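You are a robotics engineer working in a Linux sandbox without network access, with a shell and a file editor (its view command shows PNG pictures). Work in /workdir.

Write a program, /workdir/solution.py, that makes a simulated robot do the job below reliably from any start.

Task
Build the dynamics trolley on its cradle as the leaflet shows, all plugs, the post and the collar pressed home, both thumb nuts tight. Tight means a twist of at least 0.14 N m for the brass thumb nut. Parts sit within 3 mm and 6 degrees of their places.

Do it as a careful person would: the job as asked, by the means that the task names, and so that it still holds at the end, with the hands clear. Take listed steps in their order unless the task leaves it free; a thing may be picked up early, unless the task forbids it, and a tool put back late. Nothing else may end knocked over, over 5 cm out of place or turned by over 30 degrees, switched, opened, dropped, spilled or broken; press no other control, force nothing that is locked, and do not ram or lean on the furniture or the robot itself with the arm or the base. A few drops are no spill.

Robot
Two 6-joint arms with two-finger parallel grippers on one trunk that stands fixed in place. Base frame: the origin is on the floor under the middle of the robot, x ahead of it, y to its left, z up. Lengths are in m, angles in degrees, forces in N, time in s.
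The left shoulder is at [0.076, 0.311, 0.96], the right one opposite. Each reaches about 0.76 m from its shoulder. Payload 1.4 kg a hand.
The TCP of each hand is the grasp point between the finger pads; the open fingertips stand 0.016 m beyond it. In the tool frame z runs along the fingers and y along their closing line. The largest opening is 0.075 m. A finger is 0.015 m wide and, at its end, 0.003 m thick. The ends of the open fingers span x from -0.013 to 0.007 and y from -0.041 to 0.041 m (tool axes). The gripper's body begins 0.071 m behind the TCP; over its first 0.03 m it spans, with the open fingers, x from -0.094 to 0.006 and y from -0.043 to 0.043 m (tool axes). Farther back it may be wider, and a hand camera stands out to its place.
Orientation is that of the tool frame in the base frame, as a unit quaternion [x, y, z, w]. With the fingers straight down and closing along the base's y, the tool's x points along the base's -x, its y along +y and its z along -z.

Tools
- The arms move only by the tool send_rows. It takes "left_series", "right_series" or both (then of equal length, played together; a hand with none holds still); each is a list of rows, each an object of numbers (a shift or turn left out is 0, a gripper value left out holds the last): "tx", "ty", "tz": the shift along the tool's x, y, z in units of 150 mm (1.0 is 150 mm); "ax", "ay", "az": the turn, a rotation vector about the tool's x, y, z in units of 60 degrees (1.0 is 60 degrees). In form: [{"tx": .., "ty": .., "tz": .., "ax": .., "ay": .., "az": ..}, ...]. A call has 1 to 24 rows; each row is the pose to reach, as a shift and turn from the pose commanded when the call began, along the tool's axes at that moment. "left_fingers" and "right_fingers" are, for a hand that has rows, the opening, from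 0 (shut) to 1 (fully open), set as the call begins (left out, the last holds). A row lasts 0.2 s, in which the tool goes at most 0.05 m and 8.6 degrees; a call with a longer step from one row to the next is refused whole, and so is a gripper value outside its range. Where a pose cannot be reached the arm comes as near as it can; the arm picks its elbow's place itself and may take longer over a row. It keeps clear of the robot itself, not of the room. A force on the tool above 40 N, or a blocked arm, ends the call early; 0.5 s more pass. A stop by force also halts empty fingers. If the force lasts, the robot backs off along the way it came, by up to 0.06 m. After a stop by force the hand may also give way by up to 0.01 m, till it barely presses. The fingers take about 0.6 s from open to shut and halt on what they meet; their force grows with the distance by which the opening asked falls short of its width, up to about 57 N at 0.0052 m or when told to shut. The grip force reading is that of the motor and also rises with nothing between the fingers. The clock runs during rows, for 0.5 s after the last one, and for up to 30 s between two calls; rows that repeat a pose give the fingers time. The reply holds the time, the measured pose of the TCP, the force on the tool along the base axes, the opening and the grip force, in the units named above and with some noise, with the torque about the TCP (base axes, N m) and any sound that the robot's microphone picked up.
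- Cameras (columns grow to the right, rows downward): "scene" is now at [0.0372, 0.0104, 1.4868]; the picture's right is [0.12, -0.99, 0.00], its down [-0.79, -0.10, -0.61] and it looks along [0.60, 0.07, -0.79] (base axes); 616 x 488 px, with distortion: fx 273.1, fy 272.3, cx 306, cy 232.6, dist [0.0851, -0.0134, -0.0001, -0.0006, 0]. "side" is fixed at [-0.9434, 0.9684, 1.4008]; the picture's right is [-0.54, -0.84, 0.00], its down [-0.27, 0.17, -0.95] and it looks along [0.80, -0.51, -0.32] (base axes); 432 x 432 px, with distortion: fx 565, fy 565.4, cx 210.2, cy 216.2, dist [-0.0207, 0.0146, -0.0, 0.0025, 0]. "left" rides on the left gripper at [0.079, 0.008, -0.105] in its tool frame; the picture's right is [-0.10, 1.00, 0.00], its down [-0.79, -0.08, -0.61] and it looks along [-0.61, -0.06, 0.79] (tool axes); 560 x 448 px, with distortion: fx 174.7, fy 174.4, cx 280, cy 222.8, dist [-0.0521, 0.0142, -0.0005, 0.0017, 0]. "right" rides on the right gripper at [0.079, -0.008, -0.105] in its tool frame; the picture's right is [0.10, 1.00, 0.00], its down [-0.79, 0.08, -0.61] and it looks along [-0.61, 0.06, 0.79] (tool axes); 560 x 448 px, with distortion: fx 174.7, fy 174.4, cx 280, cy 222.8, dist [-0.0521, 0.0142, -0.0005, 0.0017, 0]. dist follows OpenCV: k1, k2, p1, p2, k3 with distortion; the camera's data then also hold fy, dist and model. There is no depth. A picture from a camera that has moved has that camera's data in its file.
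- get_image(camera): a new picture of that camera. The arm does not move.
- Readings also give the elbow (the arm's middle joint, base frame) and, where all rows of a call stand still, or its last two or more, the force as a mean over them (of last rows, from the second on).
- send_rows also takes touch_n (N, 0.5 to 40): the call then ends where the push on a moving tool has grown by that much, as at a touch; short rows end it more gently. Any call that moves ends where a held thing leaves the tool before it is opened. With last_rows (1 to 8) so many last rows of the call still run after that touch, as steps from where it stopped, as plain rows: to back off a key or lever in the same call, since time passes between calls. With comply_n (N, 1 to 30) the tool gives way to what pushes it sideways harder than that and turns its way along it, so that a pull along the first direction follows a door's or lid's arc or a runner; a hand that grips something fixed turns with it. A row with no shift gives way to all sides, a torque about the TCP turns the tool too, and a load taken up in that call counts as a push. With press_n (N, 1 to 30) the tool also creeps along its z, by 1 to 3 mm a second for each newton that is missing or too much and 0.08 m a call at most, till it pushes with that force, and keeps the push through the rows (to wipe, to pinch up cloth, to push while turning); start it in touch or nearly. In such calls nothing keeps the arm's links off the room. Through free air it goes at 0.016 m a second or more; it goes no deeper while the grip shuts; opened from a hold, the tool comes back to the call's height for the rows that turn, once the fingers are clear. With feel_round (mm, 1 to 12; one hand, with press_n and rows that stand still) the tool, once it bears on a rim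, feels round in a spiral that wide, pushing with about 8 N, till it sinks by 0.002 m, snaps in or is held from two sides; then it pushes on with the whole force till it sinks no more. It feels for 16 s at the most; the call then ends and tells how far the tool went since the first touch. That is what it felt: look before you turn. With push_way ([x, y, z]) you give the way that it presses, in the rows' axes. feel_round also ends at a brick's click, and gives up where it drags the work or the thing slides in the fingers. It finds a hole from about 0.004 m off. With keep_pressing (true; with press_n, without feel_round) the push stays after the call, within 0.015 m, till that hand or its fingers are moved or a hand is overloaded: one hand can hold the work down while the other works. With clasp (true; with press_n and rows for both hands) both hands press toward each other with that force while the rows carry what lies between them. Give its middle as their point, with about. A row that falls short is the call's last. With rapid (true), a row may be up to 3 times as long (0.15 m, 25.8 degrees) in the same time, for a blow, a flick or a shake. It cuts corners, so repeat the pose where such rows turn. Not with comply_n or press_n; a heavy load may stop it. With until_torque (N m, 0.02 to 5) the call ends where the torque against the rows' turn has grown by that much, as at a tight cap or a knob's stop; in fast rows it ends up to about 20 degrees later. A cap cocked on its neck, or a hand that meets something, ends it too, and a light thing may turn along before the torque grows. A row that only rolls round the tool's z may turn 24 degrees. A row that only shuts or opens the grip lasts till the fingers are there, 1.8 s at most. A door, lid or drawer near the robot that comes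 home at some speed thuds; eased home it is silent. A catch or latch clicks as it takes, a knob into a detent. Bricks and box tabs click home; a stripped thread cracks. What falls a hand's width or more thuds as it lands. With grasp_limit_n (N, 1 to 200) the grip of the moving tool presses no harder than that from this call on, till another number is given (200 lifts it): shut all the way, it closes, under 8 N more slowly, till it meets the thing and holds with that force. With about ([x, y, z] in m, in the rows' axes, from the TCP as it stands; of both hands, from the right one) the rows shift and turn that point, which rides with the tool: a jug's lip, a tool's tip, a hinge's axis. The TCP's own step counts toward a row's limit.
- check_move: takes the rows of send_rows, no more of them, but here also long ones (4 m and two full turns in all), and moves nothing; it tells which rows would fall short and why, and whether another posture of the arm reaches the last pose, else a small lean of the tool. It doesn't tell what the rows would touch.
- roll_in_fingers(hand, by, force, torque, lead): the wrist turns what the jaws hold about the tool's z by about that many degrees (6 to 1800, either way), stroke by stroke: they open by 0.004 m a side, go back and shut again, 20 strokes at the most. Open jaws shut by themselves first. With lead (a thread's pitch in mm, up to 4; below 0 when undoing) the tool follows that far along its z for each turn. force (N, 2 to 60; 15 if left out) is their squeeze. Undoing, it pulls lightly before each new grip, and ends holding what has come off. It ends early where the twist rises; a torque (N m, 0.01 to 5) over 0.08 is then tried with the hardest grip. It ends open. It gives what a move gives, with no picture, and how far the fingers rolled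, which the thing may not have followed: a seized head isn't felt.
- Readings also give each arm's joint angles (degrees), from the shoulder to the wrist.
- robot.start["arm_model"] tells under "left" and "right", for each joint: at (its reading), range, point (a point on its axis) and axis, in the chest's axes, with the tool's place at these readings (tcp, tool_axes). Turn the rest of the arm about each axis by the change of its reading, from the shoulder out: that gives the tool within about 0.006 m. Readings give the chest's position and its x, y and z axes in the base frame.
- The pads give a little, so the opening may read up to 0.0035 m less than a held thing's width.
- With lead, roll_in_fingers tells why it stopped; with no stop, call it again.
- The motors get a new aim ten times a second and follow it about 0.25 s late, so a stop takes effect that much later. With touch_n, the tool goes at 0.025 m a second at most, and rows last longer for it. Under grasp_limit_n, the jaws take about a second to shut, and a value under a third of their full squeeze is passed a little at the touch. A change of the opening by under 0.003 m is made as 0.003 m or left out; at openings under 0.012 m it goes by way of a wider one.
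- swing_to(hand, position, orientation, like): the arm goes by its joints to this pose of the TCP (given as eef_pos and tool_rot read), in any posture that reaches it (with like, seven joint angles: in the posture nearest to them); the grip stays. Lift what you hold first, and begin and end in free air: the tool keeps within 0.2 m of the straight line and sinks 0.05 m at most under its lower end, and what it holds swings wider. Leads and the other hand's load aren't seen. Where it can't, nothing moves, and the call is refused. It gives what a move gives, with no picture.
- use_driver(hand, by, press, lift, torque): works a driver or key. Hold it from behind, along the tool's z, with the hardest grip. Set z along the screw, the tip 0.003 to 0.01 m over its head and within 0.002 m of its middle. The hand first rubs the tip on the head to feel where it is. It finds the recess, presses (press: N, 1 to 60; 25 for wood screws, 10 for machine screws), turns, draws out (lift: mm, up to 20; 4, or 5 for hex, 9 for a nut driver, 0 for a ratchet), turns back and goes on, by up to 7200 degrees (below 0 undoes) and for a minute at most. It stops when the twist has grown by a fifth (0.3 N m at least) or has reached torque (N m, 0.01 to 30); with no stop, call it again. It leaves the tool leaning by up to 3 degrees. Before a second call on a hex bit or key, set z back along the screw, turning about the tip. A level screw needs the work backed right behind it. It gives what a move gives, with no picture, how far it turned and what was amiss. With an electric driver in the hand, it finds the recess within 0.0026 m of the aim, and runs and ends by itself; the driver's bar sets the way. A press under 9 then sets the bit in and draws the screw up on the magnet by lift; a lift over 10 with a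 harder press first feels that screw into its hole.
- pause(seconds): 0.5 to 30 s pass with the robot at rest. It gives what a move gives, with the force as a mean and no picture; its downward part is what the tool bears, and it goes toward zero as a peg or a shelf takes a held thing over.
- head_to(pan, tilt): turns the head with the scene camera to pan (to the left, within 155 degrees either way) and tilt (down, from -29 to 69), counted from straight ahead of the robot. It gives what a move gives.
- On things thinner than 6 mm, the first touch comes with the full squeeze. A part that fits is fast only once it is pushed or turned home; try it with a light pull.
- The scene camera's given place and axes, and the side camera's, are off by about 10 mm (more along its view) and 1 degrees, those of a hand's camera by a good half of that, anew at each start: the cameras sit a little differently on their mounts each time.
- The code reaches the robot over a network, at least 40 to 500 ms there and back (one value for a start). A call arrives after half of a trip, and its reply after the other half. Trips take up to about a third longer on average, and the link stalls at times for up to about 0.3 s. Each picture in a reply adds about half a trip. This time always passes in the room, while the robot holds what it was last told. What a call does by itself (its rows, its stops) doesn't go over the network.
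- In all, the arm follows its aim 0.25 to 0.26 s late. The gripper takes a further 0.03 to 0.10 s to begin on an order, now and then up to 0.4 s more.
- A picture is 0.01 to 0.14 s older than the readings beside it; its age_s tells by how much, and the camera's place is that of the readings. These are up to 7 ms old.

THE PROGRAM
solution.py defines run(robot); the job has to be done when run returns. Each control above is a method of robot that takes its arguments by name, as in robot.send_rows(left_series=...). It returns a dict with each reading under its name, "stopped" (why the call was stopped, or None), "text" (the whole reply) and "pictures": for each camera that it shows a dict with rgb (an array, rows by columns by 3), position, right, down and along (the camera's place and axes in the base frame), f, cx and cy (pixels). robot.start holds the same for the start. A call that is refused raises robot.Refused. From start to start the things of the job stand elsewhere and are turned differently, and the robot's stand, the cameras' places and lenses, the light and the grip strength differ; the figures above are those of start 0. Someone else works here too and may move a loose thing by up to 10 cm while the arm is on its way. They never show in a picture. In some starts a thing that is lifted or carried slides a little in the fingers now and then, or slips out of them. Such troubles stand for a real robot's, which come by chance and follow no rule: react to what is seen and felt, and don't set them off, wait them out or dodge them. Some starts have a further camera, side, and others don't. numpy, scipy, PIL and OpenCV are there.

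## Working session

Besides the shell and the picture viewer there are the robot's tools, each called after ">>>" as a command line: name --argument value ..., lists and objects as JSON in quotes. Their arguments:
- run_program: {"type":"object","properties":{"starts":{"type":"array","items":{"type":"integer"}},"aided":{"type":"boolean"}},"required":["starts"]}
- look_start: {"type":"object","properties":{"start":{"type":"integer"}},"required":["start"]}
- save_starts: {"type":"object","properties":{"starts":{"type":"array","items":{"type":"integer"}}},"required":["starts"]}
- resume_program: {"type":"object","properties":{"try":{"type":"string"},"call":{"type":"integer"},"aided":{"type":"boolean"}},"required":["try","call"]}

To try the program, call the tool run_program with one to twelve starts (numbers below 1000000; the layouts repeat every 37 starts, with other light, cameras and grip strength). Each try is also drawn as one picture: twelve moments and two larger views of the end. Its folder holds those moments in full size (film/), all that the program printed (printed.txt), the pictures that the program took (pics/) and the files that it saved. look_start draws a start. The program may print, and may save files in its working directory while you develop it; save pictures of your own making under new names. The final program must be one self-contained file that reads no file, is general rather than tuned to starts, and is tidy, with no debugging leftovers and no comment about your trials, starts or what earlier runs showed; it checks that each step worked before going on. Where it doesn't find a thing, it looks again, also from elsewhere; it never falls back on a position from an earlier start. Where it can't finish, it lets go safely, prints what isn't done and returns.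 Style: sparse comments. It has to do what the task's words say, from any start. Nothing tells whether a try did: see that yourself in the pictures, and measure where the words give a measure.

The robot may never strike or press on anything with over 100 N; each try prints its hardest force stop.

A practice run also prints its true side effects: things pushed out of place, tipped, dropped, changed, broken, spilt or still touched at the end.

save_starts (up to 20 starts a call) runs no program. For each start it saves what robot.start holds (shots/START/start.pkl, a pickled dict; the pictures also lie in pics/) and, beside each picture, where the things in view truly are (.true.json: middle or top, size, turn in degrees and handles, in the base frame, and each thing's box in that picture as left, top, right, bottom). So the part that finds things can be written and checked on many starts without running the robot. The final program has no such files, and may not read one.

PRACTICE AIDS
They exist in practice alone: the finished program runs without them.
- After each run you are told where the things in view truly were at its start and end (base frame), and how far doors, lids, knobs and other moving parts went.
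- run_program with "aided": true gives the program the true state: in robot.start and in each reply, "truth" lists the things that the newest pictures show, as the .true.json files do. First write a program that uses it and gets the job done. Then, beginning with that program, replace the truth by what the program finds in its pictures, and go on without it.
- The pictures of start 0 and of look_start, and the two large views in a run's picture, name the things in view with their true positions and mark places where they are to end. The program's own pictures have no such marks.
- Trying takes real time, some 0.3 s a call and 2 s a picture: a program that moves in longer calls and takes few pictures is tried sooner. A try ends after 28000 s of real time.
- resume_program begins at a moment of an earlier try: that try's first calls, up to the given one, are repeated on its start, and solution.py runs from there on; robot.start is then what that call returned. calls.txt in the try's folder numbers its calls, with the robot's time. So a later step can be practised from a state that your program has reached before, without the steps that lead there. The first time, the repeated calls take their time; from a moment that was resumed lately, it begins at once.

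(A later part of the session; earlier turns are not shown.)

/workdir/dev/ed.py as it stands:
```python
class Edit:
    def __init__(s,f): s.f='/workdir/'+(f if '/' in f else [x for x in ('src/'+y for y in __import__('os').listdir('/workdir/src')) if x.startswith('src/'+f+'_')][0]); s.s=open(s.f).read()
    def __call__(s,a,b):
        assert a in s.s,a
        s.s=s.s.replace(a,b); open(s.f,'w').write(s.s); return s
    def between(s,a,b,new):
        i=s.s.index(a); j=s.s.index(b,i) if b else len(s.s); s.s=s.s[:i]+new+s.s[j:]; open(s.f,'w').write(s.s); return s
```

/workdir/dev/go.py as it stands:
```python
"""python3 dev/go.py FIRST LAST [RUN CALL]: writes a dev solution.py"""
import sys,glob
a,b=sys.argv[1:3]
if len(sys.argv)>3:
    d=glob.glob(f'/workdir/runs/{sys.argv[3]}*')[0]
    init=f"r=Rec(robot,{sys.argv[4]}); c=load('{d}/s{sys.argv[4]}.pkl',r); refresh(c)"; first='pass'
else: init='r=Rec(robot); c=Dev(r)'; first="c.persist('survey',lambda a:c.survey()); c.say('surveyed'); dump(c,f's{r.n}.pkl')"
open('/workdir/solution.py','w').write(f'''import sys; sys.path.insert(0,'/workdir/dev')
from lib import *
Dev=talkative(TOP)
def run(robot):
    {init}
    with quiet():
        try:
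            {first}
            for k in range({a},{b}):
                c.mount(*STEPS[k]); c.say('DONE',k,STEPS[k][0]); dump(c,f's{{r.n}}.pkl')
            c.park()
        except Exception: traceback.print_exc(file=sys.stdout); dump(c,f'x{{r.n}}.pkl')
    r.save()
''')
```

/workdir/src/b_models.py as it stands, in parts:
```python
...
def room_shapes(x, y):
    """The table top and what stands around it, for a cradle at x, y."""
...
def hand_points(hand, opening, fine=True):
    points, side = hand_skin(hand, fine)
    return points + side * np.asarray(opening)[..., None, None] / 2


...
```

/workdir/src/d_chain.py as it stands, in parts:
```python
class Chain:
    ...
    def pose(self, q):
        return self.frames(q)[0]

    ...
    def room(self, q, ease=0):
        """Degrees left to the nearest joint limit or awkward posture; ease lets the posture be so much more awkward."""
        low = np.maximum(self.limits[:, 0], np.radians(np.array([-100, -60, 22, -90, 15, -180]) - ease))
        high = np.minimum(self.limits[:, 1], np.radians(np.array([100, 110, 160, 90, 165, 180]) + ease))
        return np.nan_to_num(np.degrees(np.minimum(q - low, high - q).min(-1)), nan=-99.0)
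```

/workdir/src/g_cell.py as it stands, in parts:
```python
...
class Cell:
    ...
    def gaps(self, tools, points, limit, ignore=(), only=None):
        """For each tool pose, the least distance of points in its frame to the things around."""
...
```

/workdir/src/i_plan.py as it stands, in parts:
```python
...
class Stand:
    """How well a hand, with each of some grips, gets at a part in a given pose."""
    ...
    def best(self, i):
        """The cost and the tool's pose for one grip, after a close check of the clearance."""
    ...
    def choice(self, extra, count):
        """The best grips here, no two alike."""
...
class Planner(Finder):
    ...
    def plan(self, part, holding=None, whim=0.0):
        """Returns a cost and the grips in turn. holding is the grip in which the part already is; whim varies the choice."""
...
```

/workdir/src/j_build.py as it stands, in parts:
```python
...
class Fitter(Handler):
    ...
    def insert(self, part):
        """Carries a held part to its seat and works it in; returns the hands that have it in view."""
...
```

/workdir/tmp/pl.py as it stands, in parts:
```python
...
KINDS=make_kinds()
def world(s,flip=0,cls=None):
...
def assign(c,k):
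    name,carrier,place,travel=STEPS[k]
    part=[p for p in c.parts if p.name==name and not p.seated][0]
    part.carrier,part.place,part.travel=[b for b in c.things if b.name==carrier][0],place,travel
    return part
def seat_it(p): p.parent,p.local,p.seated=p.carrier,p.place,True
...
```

```bash
cd /workdir && cat > tmp/q.py <<'E'
import sys; sys.path.insert(0,'/workdir/tmp')
from pl import *
for s in (30,2,9,15):
    c=world(s)
    for k in range(2): seat_it(assign(c,k))
    part=assign(c,2); poses,widths,costs,_=part.kind.grips
    for nm,P,lift,rk in (('pick',part.pose,24,False),('seat',part.carrier.pose@part.place,18,False),('seat',part.carrier.pose@part.place,18,True)):
        for h in c.hands:
            S=Stand(c,h,part,P,poses,widths,lift,1,rk); ch=S.choice(costs,40)
            print(s,nm,rk,h.name,sorted({(int(widths[i]),round(np.degrees(np.arccos(-S.best(i)[1][2,2])))) for i in ch}))
    print(c.plan(part)[0])
E
python3 tmp/q.py
```

```text
30 pick False left []
30 pick False right []
30 seat False left [(30, 30), (30, 50), (30, 60), (60, 30), (60, 40), (60, 50), (60, 60), (60, 70)]
30 seat False right [(60, 50), (60, 60), (60, 70)]
30 seat True left [(60, 30), (60, 40), (60, 50), (60, 60), (60, 70)]
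30 seat True right [(60, 60)]
inf
2 pick False left [(60, 30), (60, 40), (60, 50)]
2 pick False right []
2 seat False left [(30, 60), (60, 30), (60, 40), (60, 50), (60, 60), (60, 70)]
2 seat False right [(30, 60), (60, 40), (60, 50), (60, 60), (60, 70)]
2 seat True left [(30, 70), (60, 40), (60, 50), (60, 60), (60, 70)]
2 seat True right [(30, 70), (60, 50), (60, 70)]
3.2500919931231387
9 pick False left [(30, 0), (30, 10), (30, 20), (30, 30), (60, 10), (60, 20), (60, 30), (60, 40)]
9 pick False right []
9 seat False left [(30, 60), (60, 40), (60, 50), (60, 60), (60, 70)]
9 seat False right [(30, 60), (60, 40), (60, 50), (60, 60), (60, 70)]
9 seat True left [(60, 40), (60, 50), (60, 70)]
9 seat True right [(60, 40), (60, 50), (60, 70)]
3.237285327336597
15 pick False left [(30, 0), (30, 10), (30, 20), (30, 30), (60, 10), (60, 20), (60, 30), (60, 40)]
15 pick False right []
15 seat False left [(30, 60), (60, 40), (60, 50), (60, 60), (60, 70)]
15 seat False right [(30, 50), (30, 60), (60, 30), (60, 40), (60, 50), (60, 60), (60, 70)]
15 seat True left [(30, 70), (60, 50), (60, 70)]
15 seat True right [(30, 70), (60, 40), (60, 50), (60, 60), (60, 70)]
4.163456085731026
```

```bash
cd /workdir && cat > tmp/q.py <<'E'
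import sys; sys.path.insert(0,'/workdir/tmp')
from pl import *
for s in (30,2,14,11):
    c=world(s)
    for k in range(2): seat_it(assign(c,k))
    part=assign(c,2); poses,widths,costs,_=part.kind.grips; h=c.hands[0]
    tools=(part.pose@part.kind.same@poses[:,None]).reshape(-1,4,4); W=np.repeat(widths,2); room=np.minimum(h.room(tools),h.room(at(z=24)@tools))
    lean=np.degrees(np.arccos(-tools[:,2,2])).round(); print(s,part.pose[:3,3],np.degrees(np.arctan2(part.pose[1,0],part.pose[0,0])))
    for l in range(20,90,10):
        m=(lean==l)&(room>-10)
        if m.any():
            g=[c.gaps(T,hand_points('left',w+7),5,[part]) for T,w in zip(tools[m],W[m])]; k=np.argmax(np.minimum(g,2)+room[m]*.1)
            print('  ',l,room[m].max().round(),np.max(g).round(1),[ (b.name,c.gaps(tools[m][k],hand_points('left',W[m][k]+7),5,only=[b]).round(1)) for b in c.things+[c.table,c.room] if b is not part and c.gaps(tools[m][k],hand_points('left',W[m][k]+7),5,only=[b])<3])
E
python3 tmp/q.py
```

```text
30 [601. 483. 762.] -91.0
   20 8.0 -12.8 [('room', np.float64(-12.8))]
   30 42.0 -12.9 [('room', np.float64(-12.9))]
   40 60.0 -1.6 [('board', np.float64(1.0)), ('deck', np.float64(-1.6))]
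   50 57.0 5.0 []
   60 54.0 -5.5 [('board', np.float64(-5.5))]
   70 39.0 -11.6 [('board', np.float64(-8.9)), ('table', np.float64(-11.6))]
   80 20.0 -12.0 [('board', np.float64(-10.7)), ('deck', np.float64(-3.1)), ('table', np.float64(-12.0)), ('room', np.float64(-1.8))]
2 [632. 439. 762.] -93.0
   30 34.0 5.0 []
   40 55.0 5.0 []
   50 59.0 5.0 []
   60 57.0 -5.5 [('board', np.float64(-5.5))]
   70 41.0 -11.6 [('board', np.float64(-8.2)), ('table', np.float64(-11.6))]
   80 22.0 -12.0 [('board', np.float64(-10.7)), ('table', np.float64(-12.0)), ('room', np.float64(-10.2))]
14 [614. 419. 762.] -96.00000000000001
   20 14.0 5.0 []
   30 45.0 5.0 []
   40 61.0 5.0 []
   50 58.0 5.0 []
   60 55.0 -5.5 [('board', np.float64(-5.5))]
   70 38.0 -11.6 [('board', np.float64(-8.2)), ('table', np.float64(-11.6))]
   80 19.0 -12.0 [('board', np.float64(-10.7)), ('table', np.float64(-12.0))]
11 [563. 452. 762.] -77.0
   20 44.0 5.0 []
   30 64.0 5.0 []
   40 64.0 5.0 [('board', np.float64(2.2))]
   50 52.0 5.0 []
   60 43.0 -5.5 [('board', np.float64(-5.5))]
   70 27.0 -11.6 [('board', np.float64(-8.2)), ('table', np.float64(-11.6))]
   80 7.0 -12.0 [('board', np.float64(-10.7)), ('table', np.float64(-12.0))]
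```

```bash
cd /workdir && PYTHONPATH=dev python3 - <<'E'
from ed import Edit
Edit('tmp/pl.py')("    for p in c.parts: p.kind=KINDS[p.name]\n","    for p in c.parts: p.kind=KINDS[p.name]\n    c.table.shape,c.room.shape=room_shapes(*c.cradle.pose[:2,3])\n")
E
python3 tmp/pl.py 0 2 30; python3 dev/go.py 0 17; cat solution.py
```

```text
30 [590 100] ball:30Lx30/3 1
import sys; sys.path.insert(0,'/workdir/dev')
from lib import *
Dev=talkative(TOP)
def run(robot):
    r=Rec(robot); c=Dev(r)
    with quiet():
        try:
            c.persist('survey',lambda a:c.survey()); c.say('surveyed'); dump(c,f's{r.n}.pkl')
            for k in range(0,17):
                c.mount(*STEPS[k]); c.say('DONE',k,STEPS[k][0]); dump(c,f's{r.n}.pkl')
            c.park()
        except Exception: traceback.print_exc(file=sys.stdout); dump(c,f'x{r.n}.pkl')
    r.save()
```

>>> run_program --starts '[7,1,4,26,23,0]' --aided true

```text
start 7: the program ran to its end; ended at 2751 s after 1580 calls; force stops 0; side effects: none; picture: runs/025_start7/film.png
truly, at the start (base frame, m): wheel set middle [0.323, 0.441, 0.785], turned -90.0 degrees; wheel set middle [0.323, 0.363, 0.785], turned -90.0 degrees; ballast block middle [0.433, 0.425, 0.772], turned -90.0 degrees; trolley deck middle [0.498, 0.365, 0.779], turned -90.0 degrees; brass mass middle [0.359, -0.187, 0.776], turned 177.0 degrees; brass mass middle [0.355, -0.267, 0.776], turned 177.0 degrees; red mass middle [0.351, -0.347, 0.777], turned 177.0 degrees; timing card middle [0.49, -0.274, 0.789], turned -93.0 degrees; axle keeper middle [0.249, 0.23, 0.749], turned 123.0 degrees; brass thumb nut middle [0.284, -0.179, 0.769], turned 177.0 degrees; axle keeper middle [0.345, 0.223, 0.749], turned -169.0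 degrees; brass thumb nut middle [0.281, -0.244, 0.769], turned 177.0 degrees; mass post middle [0.276, -0.348, 0.778], turned 177.0 degrees; grip collar middle [0.278, -0.298, 0.769], turned 177.0 degrees; card clip middle [0.429, -0.186, 0.773], turned -93.0 degrees; red buffer middle [0.421, -0.345, 0.766], turned -93.0 degrees
truly, at the end (base frame, m): wheel set middle [0.438, -0.038, 0.786], turned 90.0 degrees; wheel set middle [0.439, 0.138, 0.786], turned 90.0 degrees; ballast block middle [0.439, 0.05, 0.789], turned 90.0 degrees; trolley deck middle [0.438, 0.051, 0.812], turned -90.0 degrees; brass mass middle [0.438, 0.051, 0.823], turned -167.0 degrees; brass mass middle [0.438, 0.051, 0.83], turned -111.0 degrees; red mass middle [0.439, 0.051, 0.839], turned -136.0 degrees; timing card middle [0.439, 0.139, 0.859], turned -90.0 degrees; brass thumb nut middle [0.439, 0.102, 0.818], turned -164.0 degrees; axle keeper middle [0.439, 0.138, 0.792], turned -90.0 degrees; brass thumb nut middle [0.438, -0.002, 0.818], turned 102.0 degrees; mass post middle [0.438, 0.051, 0.835], turned -15.0 degrees; grip collar middle [0.438, 0.051, 0.852], turned -30.0 degrees; card clip middle [0.439, 0.141, 0.827], turned -90.0 degrees; red buffer middle [0.438, -0.079, 0.796], turned -90.0 degrees; tow hitch middle [0.439, 0.18, 0.796], turned -90.0 degrees
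#1579 2746s DONE 16 card

start 1: the program ran to its end; ended at 422 s after 259 calls; force stops 0; side effects: none; picture: runs/025_start1/film.png
truly, at the start (base frame, m): wheel set middle [0.32, 0.366, 0.785], turned -87.0 degrees; wheel set middle [0.323, 0.288, 0.785], turned -87.0 degrees; ballast block middle [0.43, 0.355, 0.772], turned -87.0 degrees; trolley deck middle [0.498, 0.298, 0.779], turned -87.0 degrees; brass mass middle [0.381, -0.284, 0.776], turned -176.0 degrees; brass mass middle [0.387, -0.364, 0.776], turned -176.0 degrees; red mass middle [0.393, -0.444, 0.777], turned -176.0 degrees; timing card middle [0.521, -0.354, 0.789], turned -86.0 degrees; axle keeper middle [0.243, 0.181, 0.749], turned 71.0 degrees; brass thumb nut middle [0.305, -0.285, 0.769], turned -176.0 degrees; axle keeper middle [0.357, 0.209, 0.764], turned -87.0 degrees; brass thumb nut middle [0.31, -0.35, 0.769], turned -176.0 degrees; mass post middle [0.318, -0.455, 0.778], turned -176.0 degrees; grip collar middle [0.315, -0.405, 0.769], turned -176.0 degrees; card clip middle [0.45, -0.274, 0.773], turned -86.0 degrees; red buffer middle [0.462, -0.433, 0.766], turned -86.0 degrees
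truly, at the end (base frame, m): wheel set middle [0.437, -0.138, 0.786], turned 90.0 degrees; wheel set middle [0.439, 0.038, 0.786], turned -90.0 degrees; ballast block middle [0.438, -0.05, 0.789], turned -90.0 degrees; trolley deck middle [0.498, 0.298, 0.779], turned -87.0 degrees; brass mass middle [0.381, -0.284, 0.776], turned -176.0 degrees; brass mass middle [0.387, -0.364, 0.776], turned -176.0 degrees; red mass middle [0.393, -0.444, 0.777], turned -176.0 degrees; timing card middle [0.521, -0.354, 0.789], turned -86.0 degrees; axle keeper middle [0.243, 0.181, 0.749], turned 71.0 degrees; brass thumb nut middle [0.305, -0.285, 0.769], turned -176.0 degrees; axle keeper middle [0.438, -0.138, 0.792], turned -90.0 degrees; brass thumb nut middle [0.31, -0.35, 0.769], turned -176.0 degrees; mass post middle [0.318, -0.455, 0.778], turned -176.0 degrees; grip collar middle [0.315, -0.405, 0.769], turned -176.0 degrees; card clip middle [0.45, -0.274, 0.773], turned -86.0 degrees; red buffer middle [0.462, -0.433, 0.766], turned -86.0 degrees
lib.Trouble: fitting the keeper failed

start 4: the program ran to its end; ended at 1924 s after 1127 calls; force stops 0; side effects: none; picture: runs/025_start4/film.png
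truly, at the start (base frame, m): wheel set middle [0.376, 0.345, 0.785], turned -95.0 degrees; wheel set middle [0.369, 0.267, 0.785], turned -95.0 degrees; ballast block middle [0.484, 0.32, 0.772], turned -95.0 degrees; trolley deck middle [0.544, 0.255, 0.779], turned -95.0 degrees; brass mass middle [0.362, -0.297, 0.776], turned -174.0 degrees; brass mass middle [0.37, -0.376, 0.776], turned -174.0 degrees; red mass middle [0.379, -0.456, 0.777], turned -174.0 degrees; timing card middle [0.505, -0.362, 0.789], turned -84.0 degrees; axle keeper middle [0.333, 0.189, 0.764], turned -95.0 degrees; brass thumb nut middle [0.287, -0.3, 0.769], turned -174.0 degrees; axle keeper middle [0.393, 0.184, 0.764], turned -95.0 degrees; brass thumb nut middle [0.294, -0.365, 0.769], turned -174.0 degrees; mass post middle [0.305, -0.469, 0.778], turned -174.0 degrees; grip collar middle [0.3, -0.419, 0.769], turned -174.0 degrees; card clip middle [0.431, -0.284, 0.773], turned -84.0 degrees; red buffer middle [0.448, -0.443, 0.766], turned -84.0 degrees
truly, at the end (base frame, m): wheel set middle [0.437, -0.138, 0.786], turned 90.0 degrees; wheel set middle [0.439, 0.038, 0.786], turned -91.0 degrees; ballast block middle [0.438, -0.05, 0.789], turned -90.0 degrees; trolley deck middle [0.439, -0.05, 0.812], turned -90.0 degrees; brass mass middle [0.439, -0.05, 0.823], turned -150.0 degrees; brass mass middle [0.439, -0.05, 0.83], turned -137.0 degrees; red mass middle [0.439, -0.049, 0.839], turned -108.0 degrees; timing card middle [0.44, 0.039, 0.86], turned 89.0 degrees; axle keeper middle [0.439, 0.038, 0.792], turned -90.0 degrees; brass thumb nut middle [0.438, 0.002, 0.818], turned -168.0 degrees; axle keeper middle [0.437, -0.138, 0.792], turned -90.0 degrees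; brass thumb nut middle [0.438, -0.102, 0.818], turned 165.0 degrees; mass post middle [0.439, -0.05, 0.835], turned -104.0 degrees; grip collar middle [0.439, -0.049, 0.852], turned -42.0 degrees; card clip middle [0.44, 0.04, 0.827], turned -90.0 degrees; red buffer middle [0.437, -0.18, 0.796], turned -90.0 degrees
#1126 1919s DONE 16 card

start 26: the program ran to its end; ended at 439 s after 303 calls; force stops 0; side effects: none; picture: runs/025_start26/film.png
truly, at the start (base frame, m): wheel set middle [0.341, 0.389, 0.785], turned -83.0 degrees; wheel set middle [0.351, 0.311, 0.785], turned -83.0 degrees; ballast block middle [0.452, 0.387, 0.772], turned -83.0 degrees; trolley deck middle [0.524, 0.336, 0.779], turned -83.0 degrees; brass mass middle [0.339, -0.23, 0.776], turned -174.0 degrees; brass mass middle [0.348, -0.31, 0.776], turned -174.0 degrees; red mass middle [0.357, -0.39, 0.777], turned -174.0 degrees; timing card middle [0.482, -0.295, 0.789], turned -84.0 degrees; axle keeper middle [0.332, 0.227, 0.764], turned -83.0 degrees; brass thumb nut middle [0.264, -0.234, 0.769], turned -174.0 degrees; axle keeper middle [0.391, 0.235, 0.764], turned -83.0 degrees; brass thumb nut middle [0.271, -0.298, 0.769], turned -174.0 degrees; mass post middle [0.283, -0.403, 0.778], turned -174.0 degrees; grip collar middle [0.277, -0.353, 0.769], turned -174.0 degrees; card clip middle [0.408, -0.218, 0.773], turned -84.0 degrees; red buffer middle [0.426, -0.376, 0.766], turned -84.0 degrees
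truly, at the end (base frame, m): wheel set middle [0.439, -0.088, 0.786], turned 90.0 degrees; wheel set middle [0.439, 0.088, 0.786], turned -90.0 degrees; ballast block middle [0.251, 0.115, 0.75], turned -178.0 degrees; trolley deck middle [0.524, 0.336, 0.779], turned -83.0 degrees; brass mass middle [0.339, -0.23, 0.776], turned -174.0 degrees; brass mass middle [0.348, -0.31, 0.776], turned -174.0 degrees; red mass middle [0.357, -0.39, 0.777], turned -174.0 degrees; timing card middle [0.482, -0.295, 0.789], turned -84.0 degrees; axle keeper middle [0.332, 0.227, 0.764], turned -83.0 degrees; brass thumb nut middle [0.264, -0.234, 0.769], turned -174.0 degrees; axle keeper middle [0.391, 0.235, 0.764], turned -83.0 degrees; brass thumb nut middle [0.271, -0.298, 0.769], turned -174.0 degrees; mass post middle [0.283, -0.403, 0.778], turned -174.0 degrees; grip collar middle [0.277, -0.353, 0.769], turned -174.0 degrees; card clip middle [0.408, -0.218, 0.773], turned -84.0 degrees; red buffer middle [0.426, -0.376, 0.766], turned -84.0 degrees
  r = _umath_linalg.det(a, signature=signature)
lib.Trouble: fitting the ballast failed

start 23: the program ran to its end; ended at 686 s after 547 calls; force stops 0; side effects: tr ballast is still touched; picture: runs/025_start23/film.png
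truly, at the start (base frame, m): wheel set middle [0.286, 0.467, 0.785], turned -89.0 degrees; wheel set middle [0.288, 0.389, 0.785], turned -89.0 degrees; ballast block middle [0.396, 0.454, 0.772], turned -89.0 degrees; trolley deck middle [0.463, 0.395, 0.779], turned -89.0 degrees; brass mass middle [0.391, -0.131, 0.776], turned 179.0 degrees; brass mass middle [0.39, -0.211, 0.776], turned 179.0 degrees; red mass middle [0.39, -0.291, 0.777], turned 179.0 degrees; timing card middle [0.525, -0.213, 0.789], turned -91.0 degrees; axle keeper middle [0.26, 0.307, 0.764], turned -89.0 degrees; brass thumb nut middle [0.316, -0.126, 0.769], turned 179.0 degrees; axle keeper middle [0.344, 0.25, 0.749], turned -165.0 degrees; brass thumb nut middle [0.316, -0.191, 0.769], turned 179.0 degrees; mass post middle [0.315, -0.296, 0.778], turned 179.0 degrees; grip collar middle [0.315, -0.246, 0.769], turned 179.0 degrees; card clip middle [0.461, -0.127, 0.773], turned -91.0 degrees; red buffer middle [0.46, -0.287, 0.766], turned -91.0 degrees
truly, at the end (base frame, m): wheel set middle [0.438, 0.011, 0.786], turned 90.0 degrees; wheel set middle [0.439, 0.187, 0.786], turned 90.0 degrees; ballast block middle [0.434, 0.1, 0.802], turned 89.0 degrees; trolley deck middle [0.463, 0.395, 0.779], turned -89.0 degrees; brass mass middle [0.391, -0.131, 0.776], turned 179.0 degrees; brass mass middle [0.39, -0.211, 0.776], turned 179.0 degrees; red mass middle [0.39, -0.291, 0.777], turned 179.0 degrees; timing card middle [0.525, -0.213, 0.789], turned -91.0 degrees; axle keeper middle [0.26, 0.307, 0.764], turned -89.0 degrees; brass thumb nut middle [0.316, -0.126, 0.769], turned 179.0 degrees; axle keeper middle [0.344, 0.25, 0.749], turned -165.0 degrees; brass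 thumb nut middle [0.316, -0.191, 0.769], turned 179.0 degrees; mass post middle [0.315, -0.296, 0.778], turned 179.0 degrees; grip collar middle [0.315, -0.246, 0.769], turned 179.0 degrees; card clip middle [0.461, -0.127, 0.773], turned -91.0 degrees; red buffer middle [0.46, -0.287, 0.766], turned -91.0 degrees
lib.Trouble: fitting the ballast failed

start 0: the program ran to its end; ended at 2191 s after 1212 calls; force stops 0; side effects: tr mass1 on the floor; picture: runs/025_start0/film.png
truly, at the start (base frame, m): wheel set middle [0.4, 0.535, 0.785], turned -93.0 degrees; wheel set middle [0.396, 0.457, 0.785], turned -93.0 degrees; ballast block middle [0.509, 0.514, 0.772], turned -93.0 degrees; trolley deck middle [0.571, 0.451, 0.779], turned -93.0 degrees; brass mass middle [0.447, -0.135, 0.776], turned 177.0 degrees; brass mass middle [0.444, -0.215, 0.776], turned 177.0 degrees; red mass middle [0.44, -0.295, 0.777], turned 177.0 degrees; timing card middle [0.578, -0.221, 0.789], turned -93.0 degrees; axle keeper middle [0.313, 0.451, 0.749], turned 100.0 degrees; brass thumb nut middle [0.372, -0.127, 0.769], turned 177.0 degrees; axle keeper middle [0.379, 0.3, 0.749], turned 6.0 degrees; brass thumb nut middle [0.369, -0.192, 0.769], turned 177.0 degrees; mass post middle [0.365, -0.297, 0.778], turned 177.0 degrees; grip collar middle [0.367, -0.247, 0.769], turned 177.0 degrees; card clip middle [0.517, -0.133, 0.773], turned -93.0 degrees; red buffer middle [0.51, -0.293, 0.766], turned -93.0 degrees
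truly, at the end (base frame, m): wheel set middle [0.538, 0.012, 0.786], turned 90.0 degrees; wheel set middle [0.539, 0.188, 0.786], turned 90.0 degrees; ballast block middle [0.539, 0.1, 0.789], turned -90.0 degrees; trolley deck middle [0.539, 0.101, 0.812], turned -90.0 degrees; brass mass middle [0.539, 0.101, 0.823], turned -148.0 degrees; brass mass middle [0.227, -0.148, 0.004], turned -80.0 degrees; red mass middle [0.44, -0.295, 0.777], turned 177.0 degrees; timing card middle [0.579, -0.221, 0.789], turned -93.0 degrees; axle keeper middle [0.538, 0.012, 0.792], turned 90.0 degrees; brass thumb nut middle [0.539, 0.152, 0.818], turned -170.0 degrees; axle keeper middle [0.539, 0.188, 0.792], turned 90.0 degrees; brass thumb nut middle [0.538, 0.048, 0.818], turned -163.0 degrees; mass post middle [0.539, 0.101, 0.835], turned -90.0 degrees; grip collar middle [0.367, -0.247, 0.769], turned 177.0 degrees; card clip middle [0.517, -0.133, 0.773], turned -93.0 degrees; red buffer middle [0.538, -0.029, 0.795], turned -90.0 degrees
lib.Trouble: fitting the brass mass failed
```

```bash
cd /workdir; ls; ls src dev; wc -l src/*
```

```text
dev
pics
runs
shots
solution.py
src
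start0
tmp
dev:
__pycache__
ba.py
ba2.py
ed.py
ex.py
go.py
lg.sh
lib.py
mock.py
models.py
models_over.py
plot.py
show.py
truth.py

src:
a_geom.py
b_models.py
c_view.py
d_chain.py
e_belief.py
f_hand.py
g_cell.py
h_find.py
i_plan.py
j_build.py
k_turn.py
l_run.py
   209 src/a_geom.py
   175 src/b_models.py
   132 src/c_view.py
    64 src/d_chain.py
   176 src/e_belief.py
   119 src/f_hand.py
   255 src/g_cell.py
   277 src/h_find.py
   184 src/i_plan.py
   372 src/j_build.py
    92 src/k_turn.py
   112 src/l_run.py
  2167 total
```

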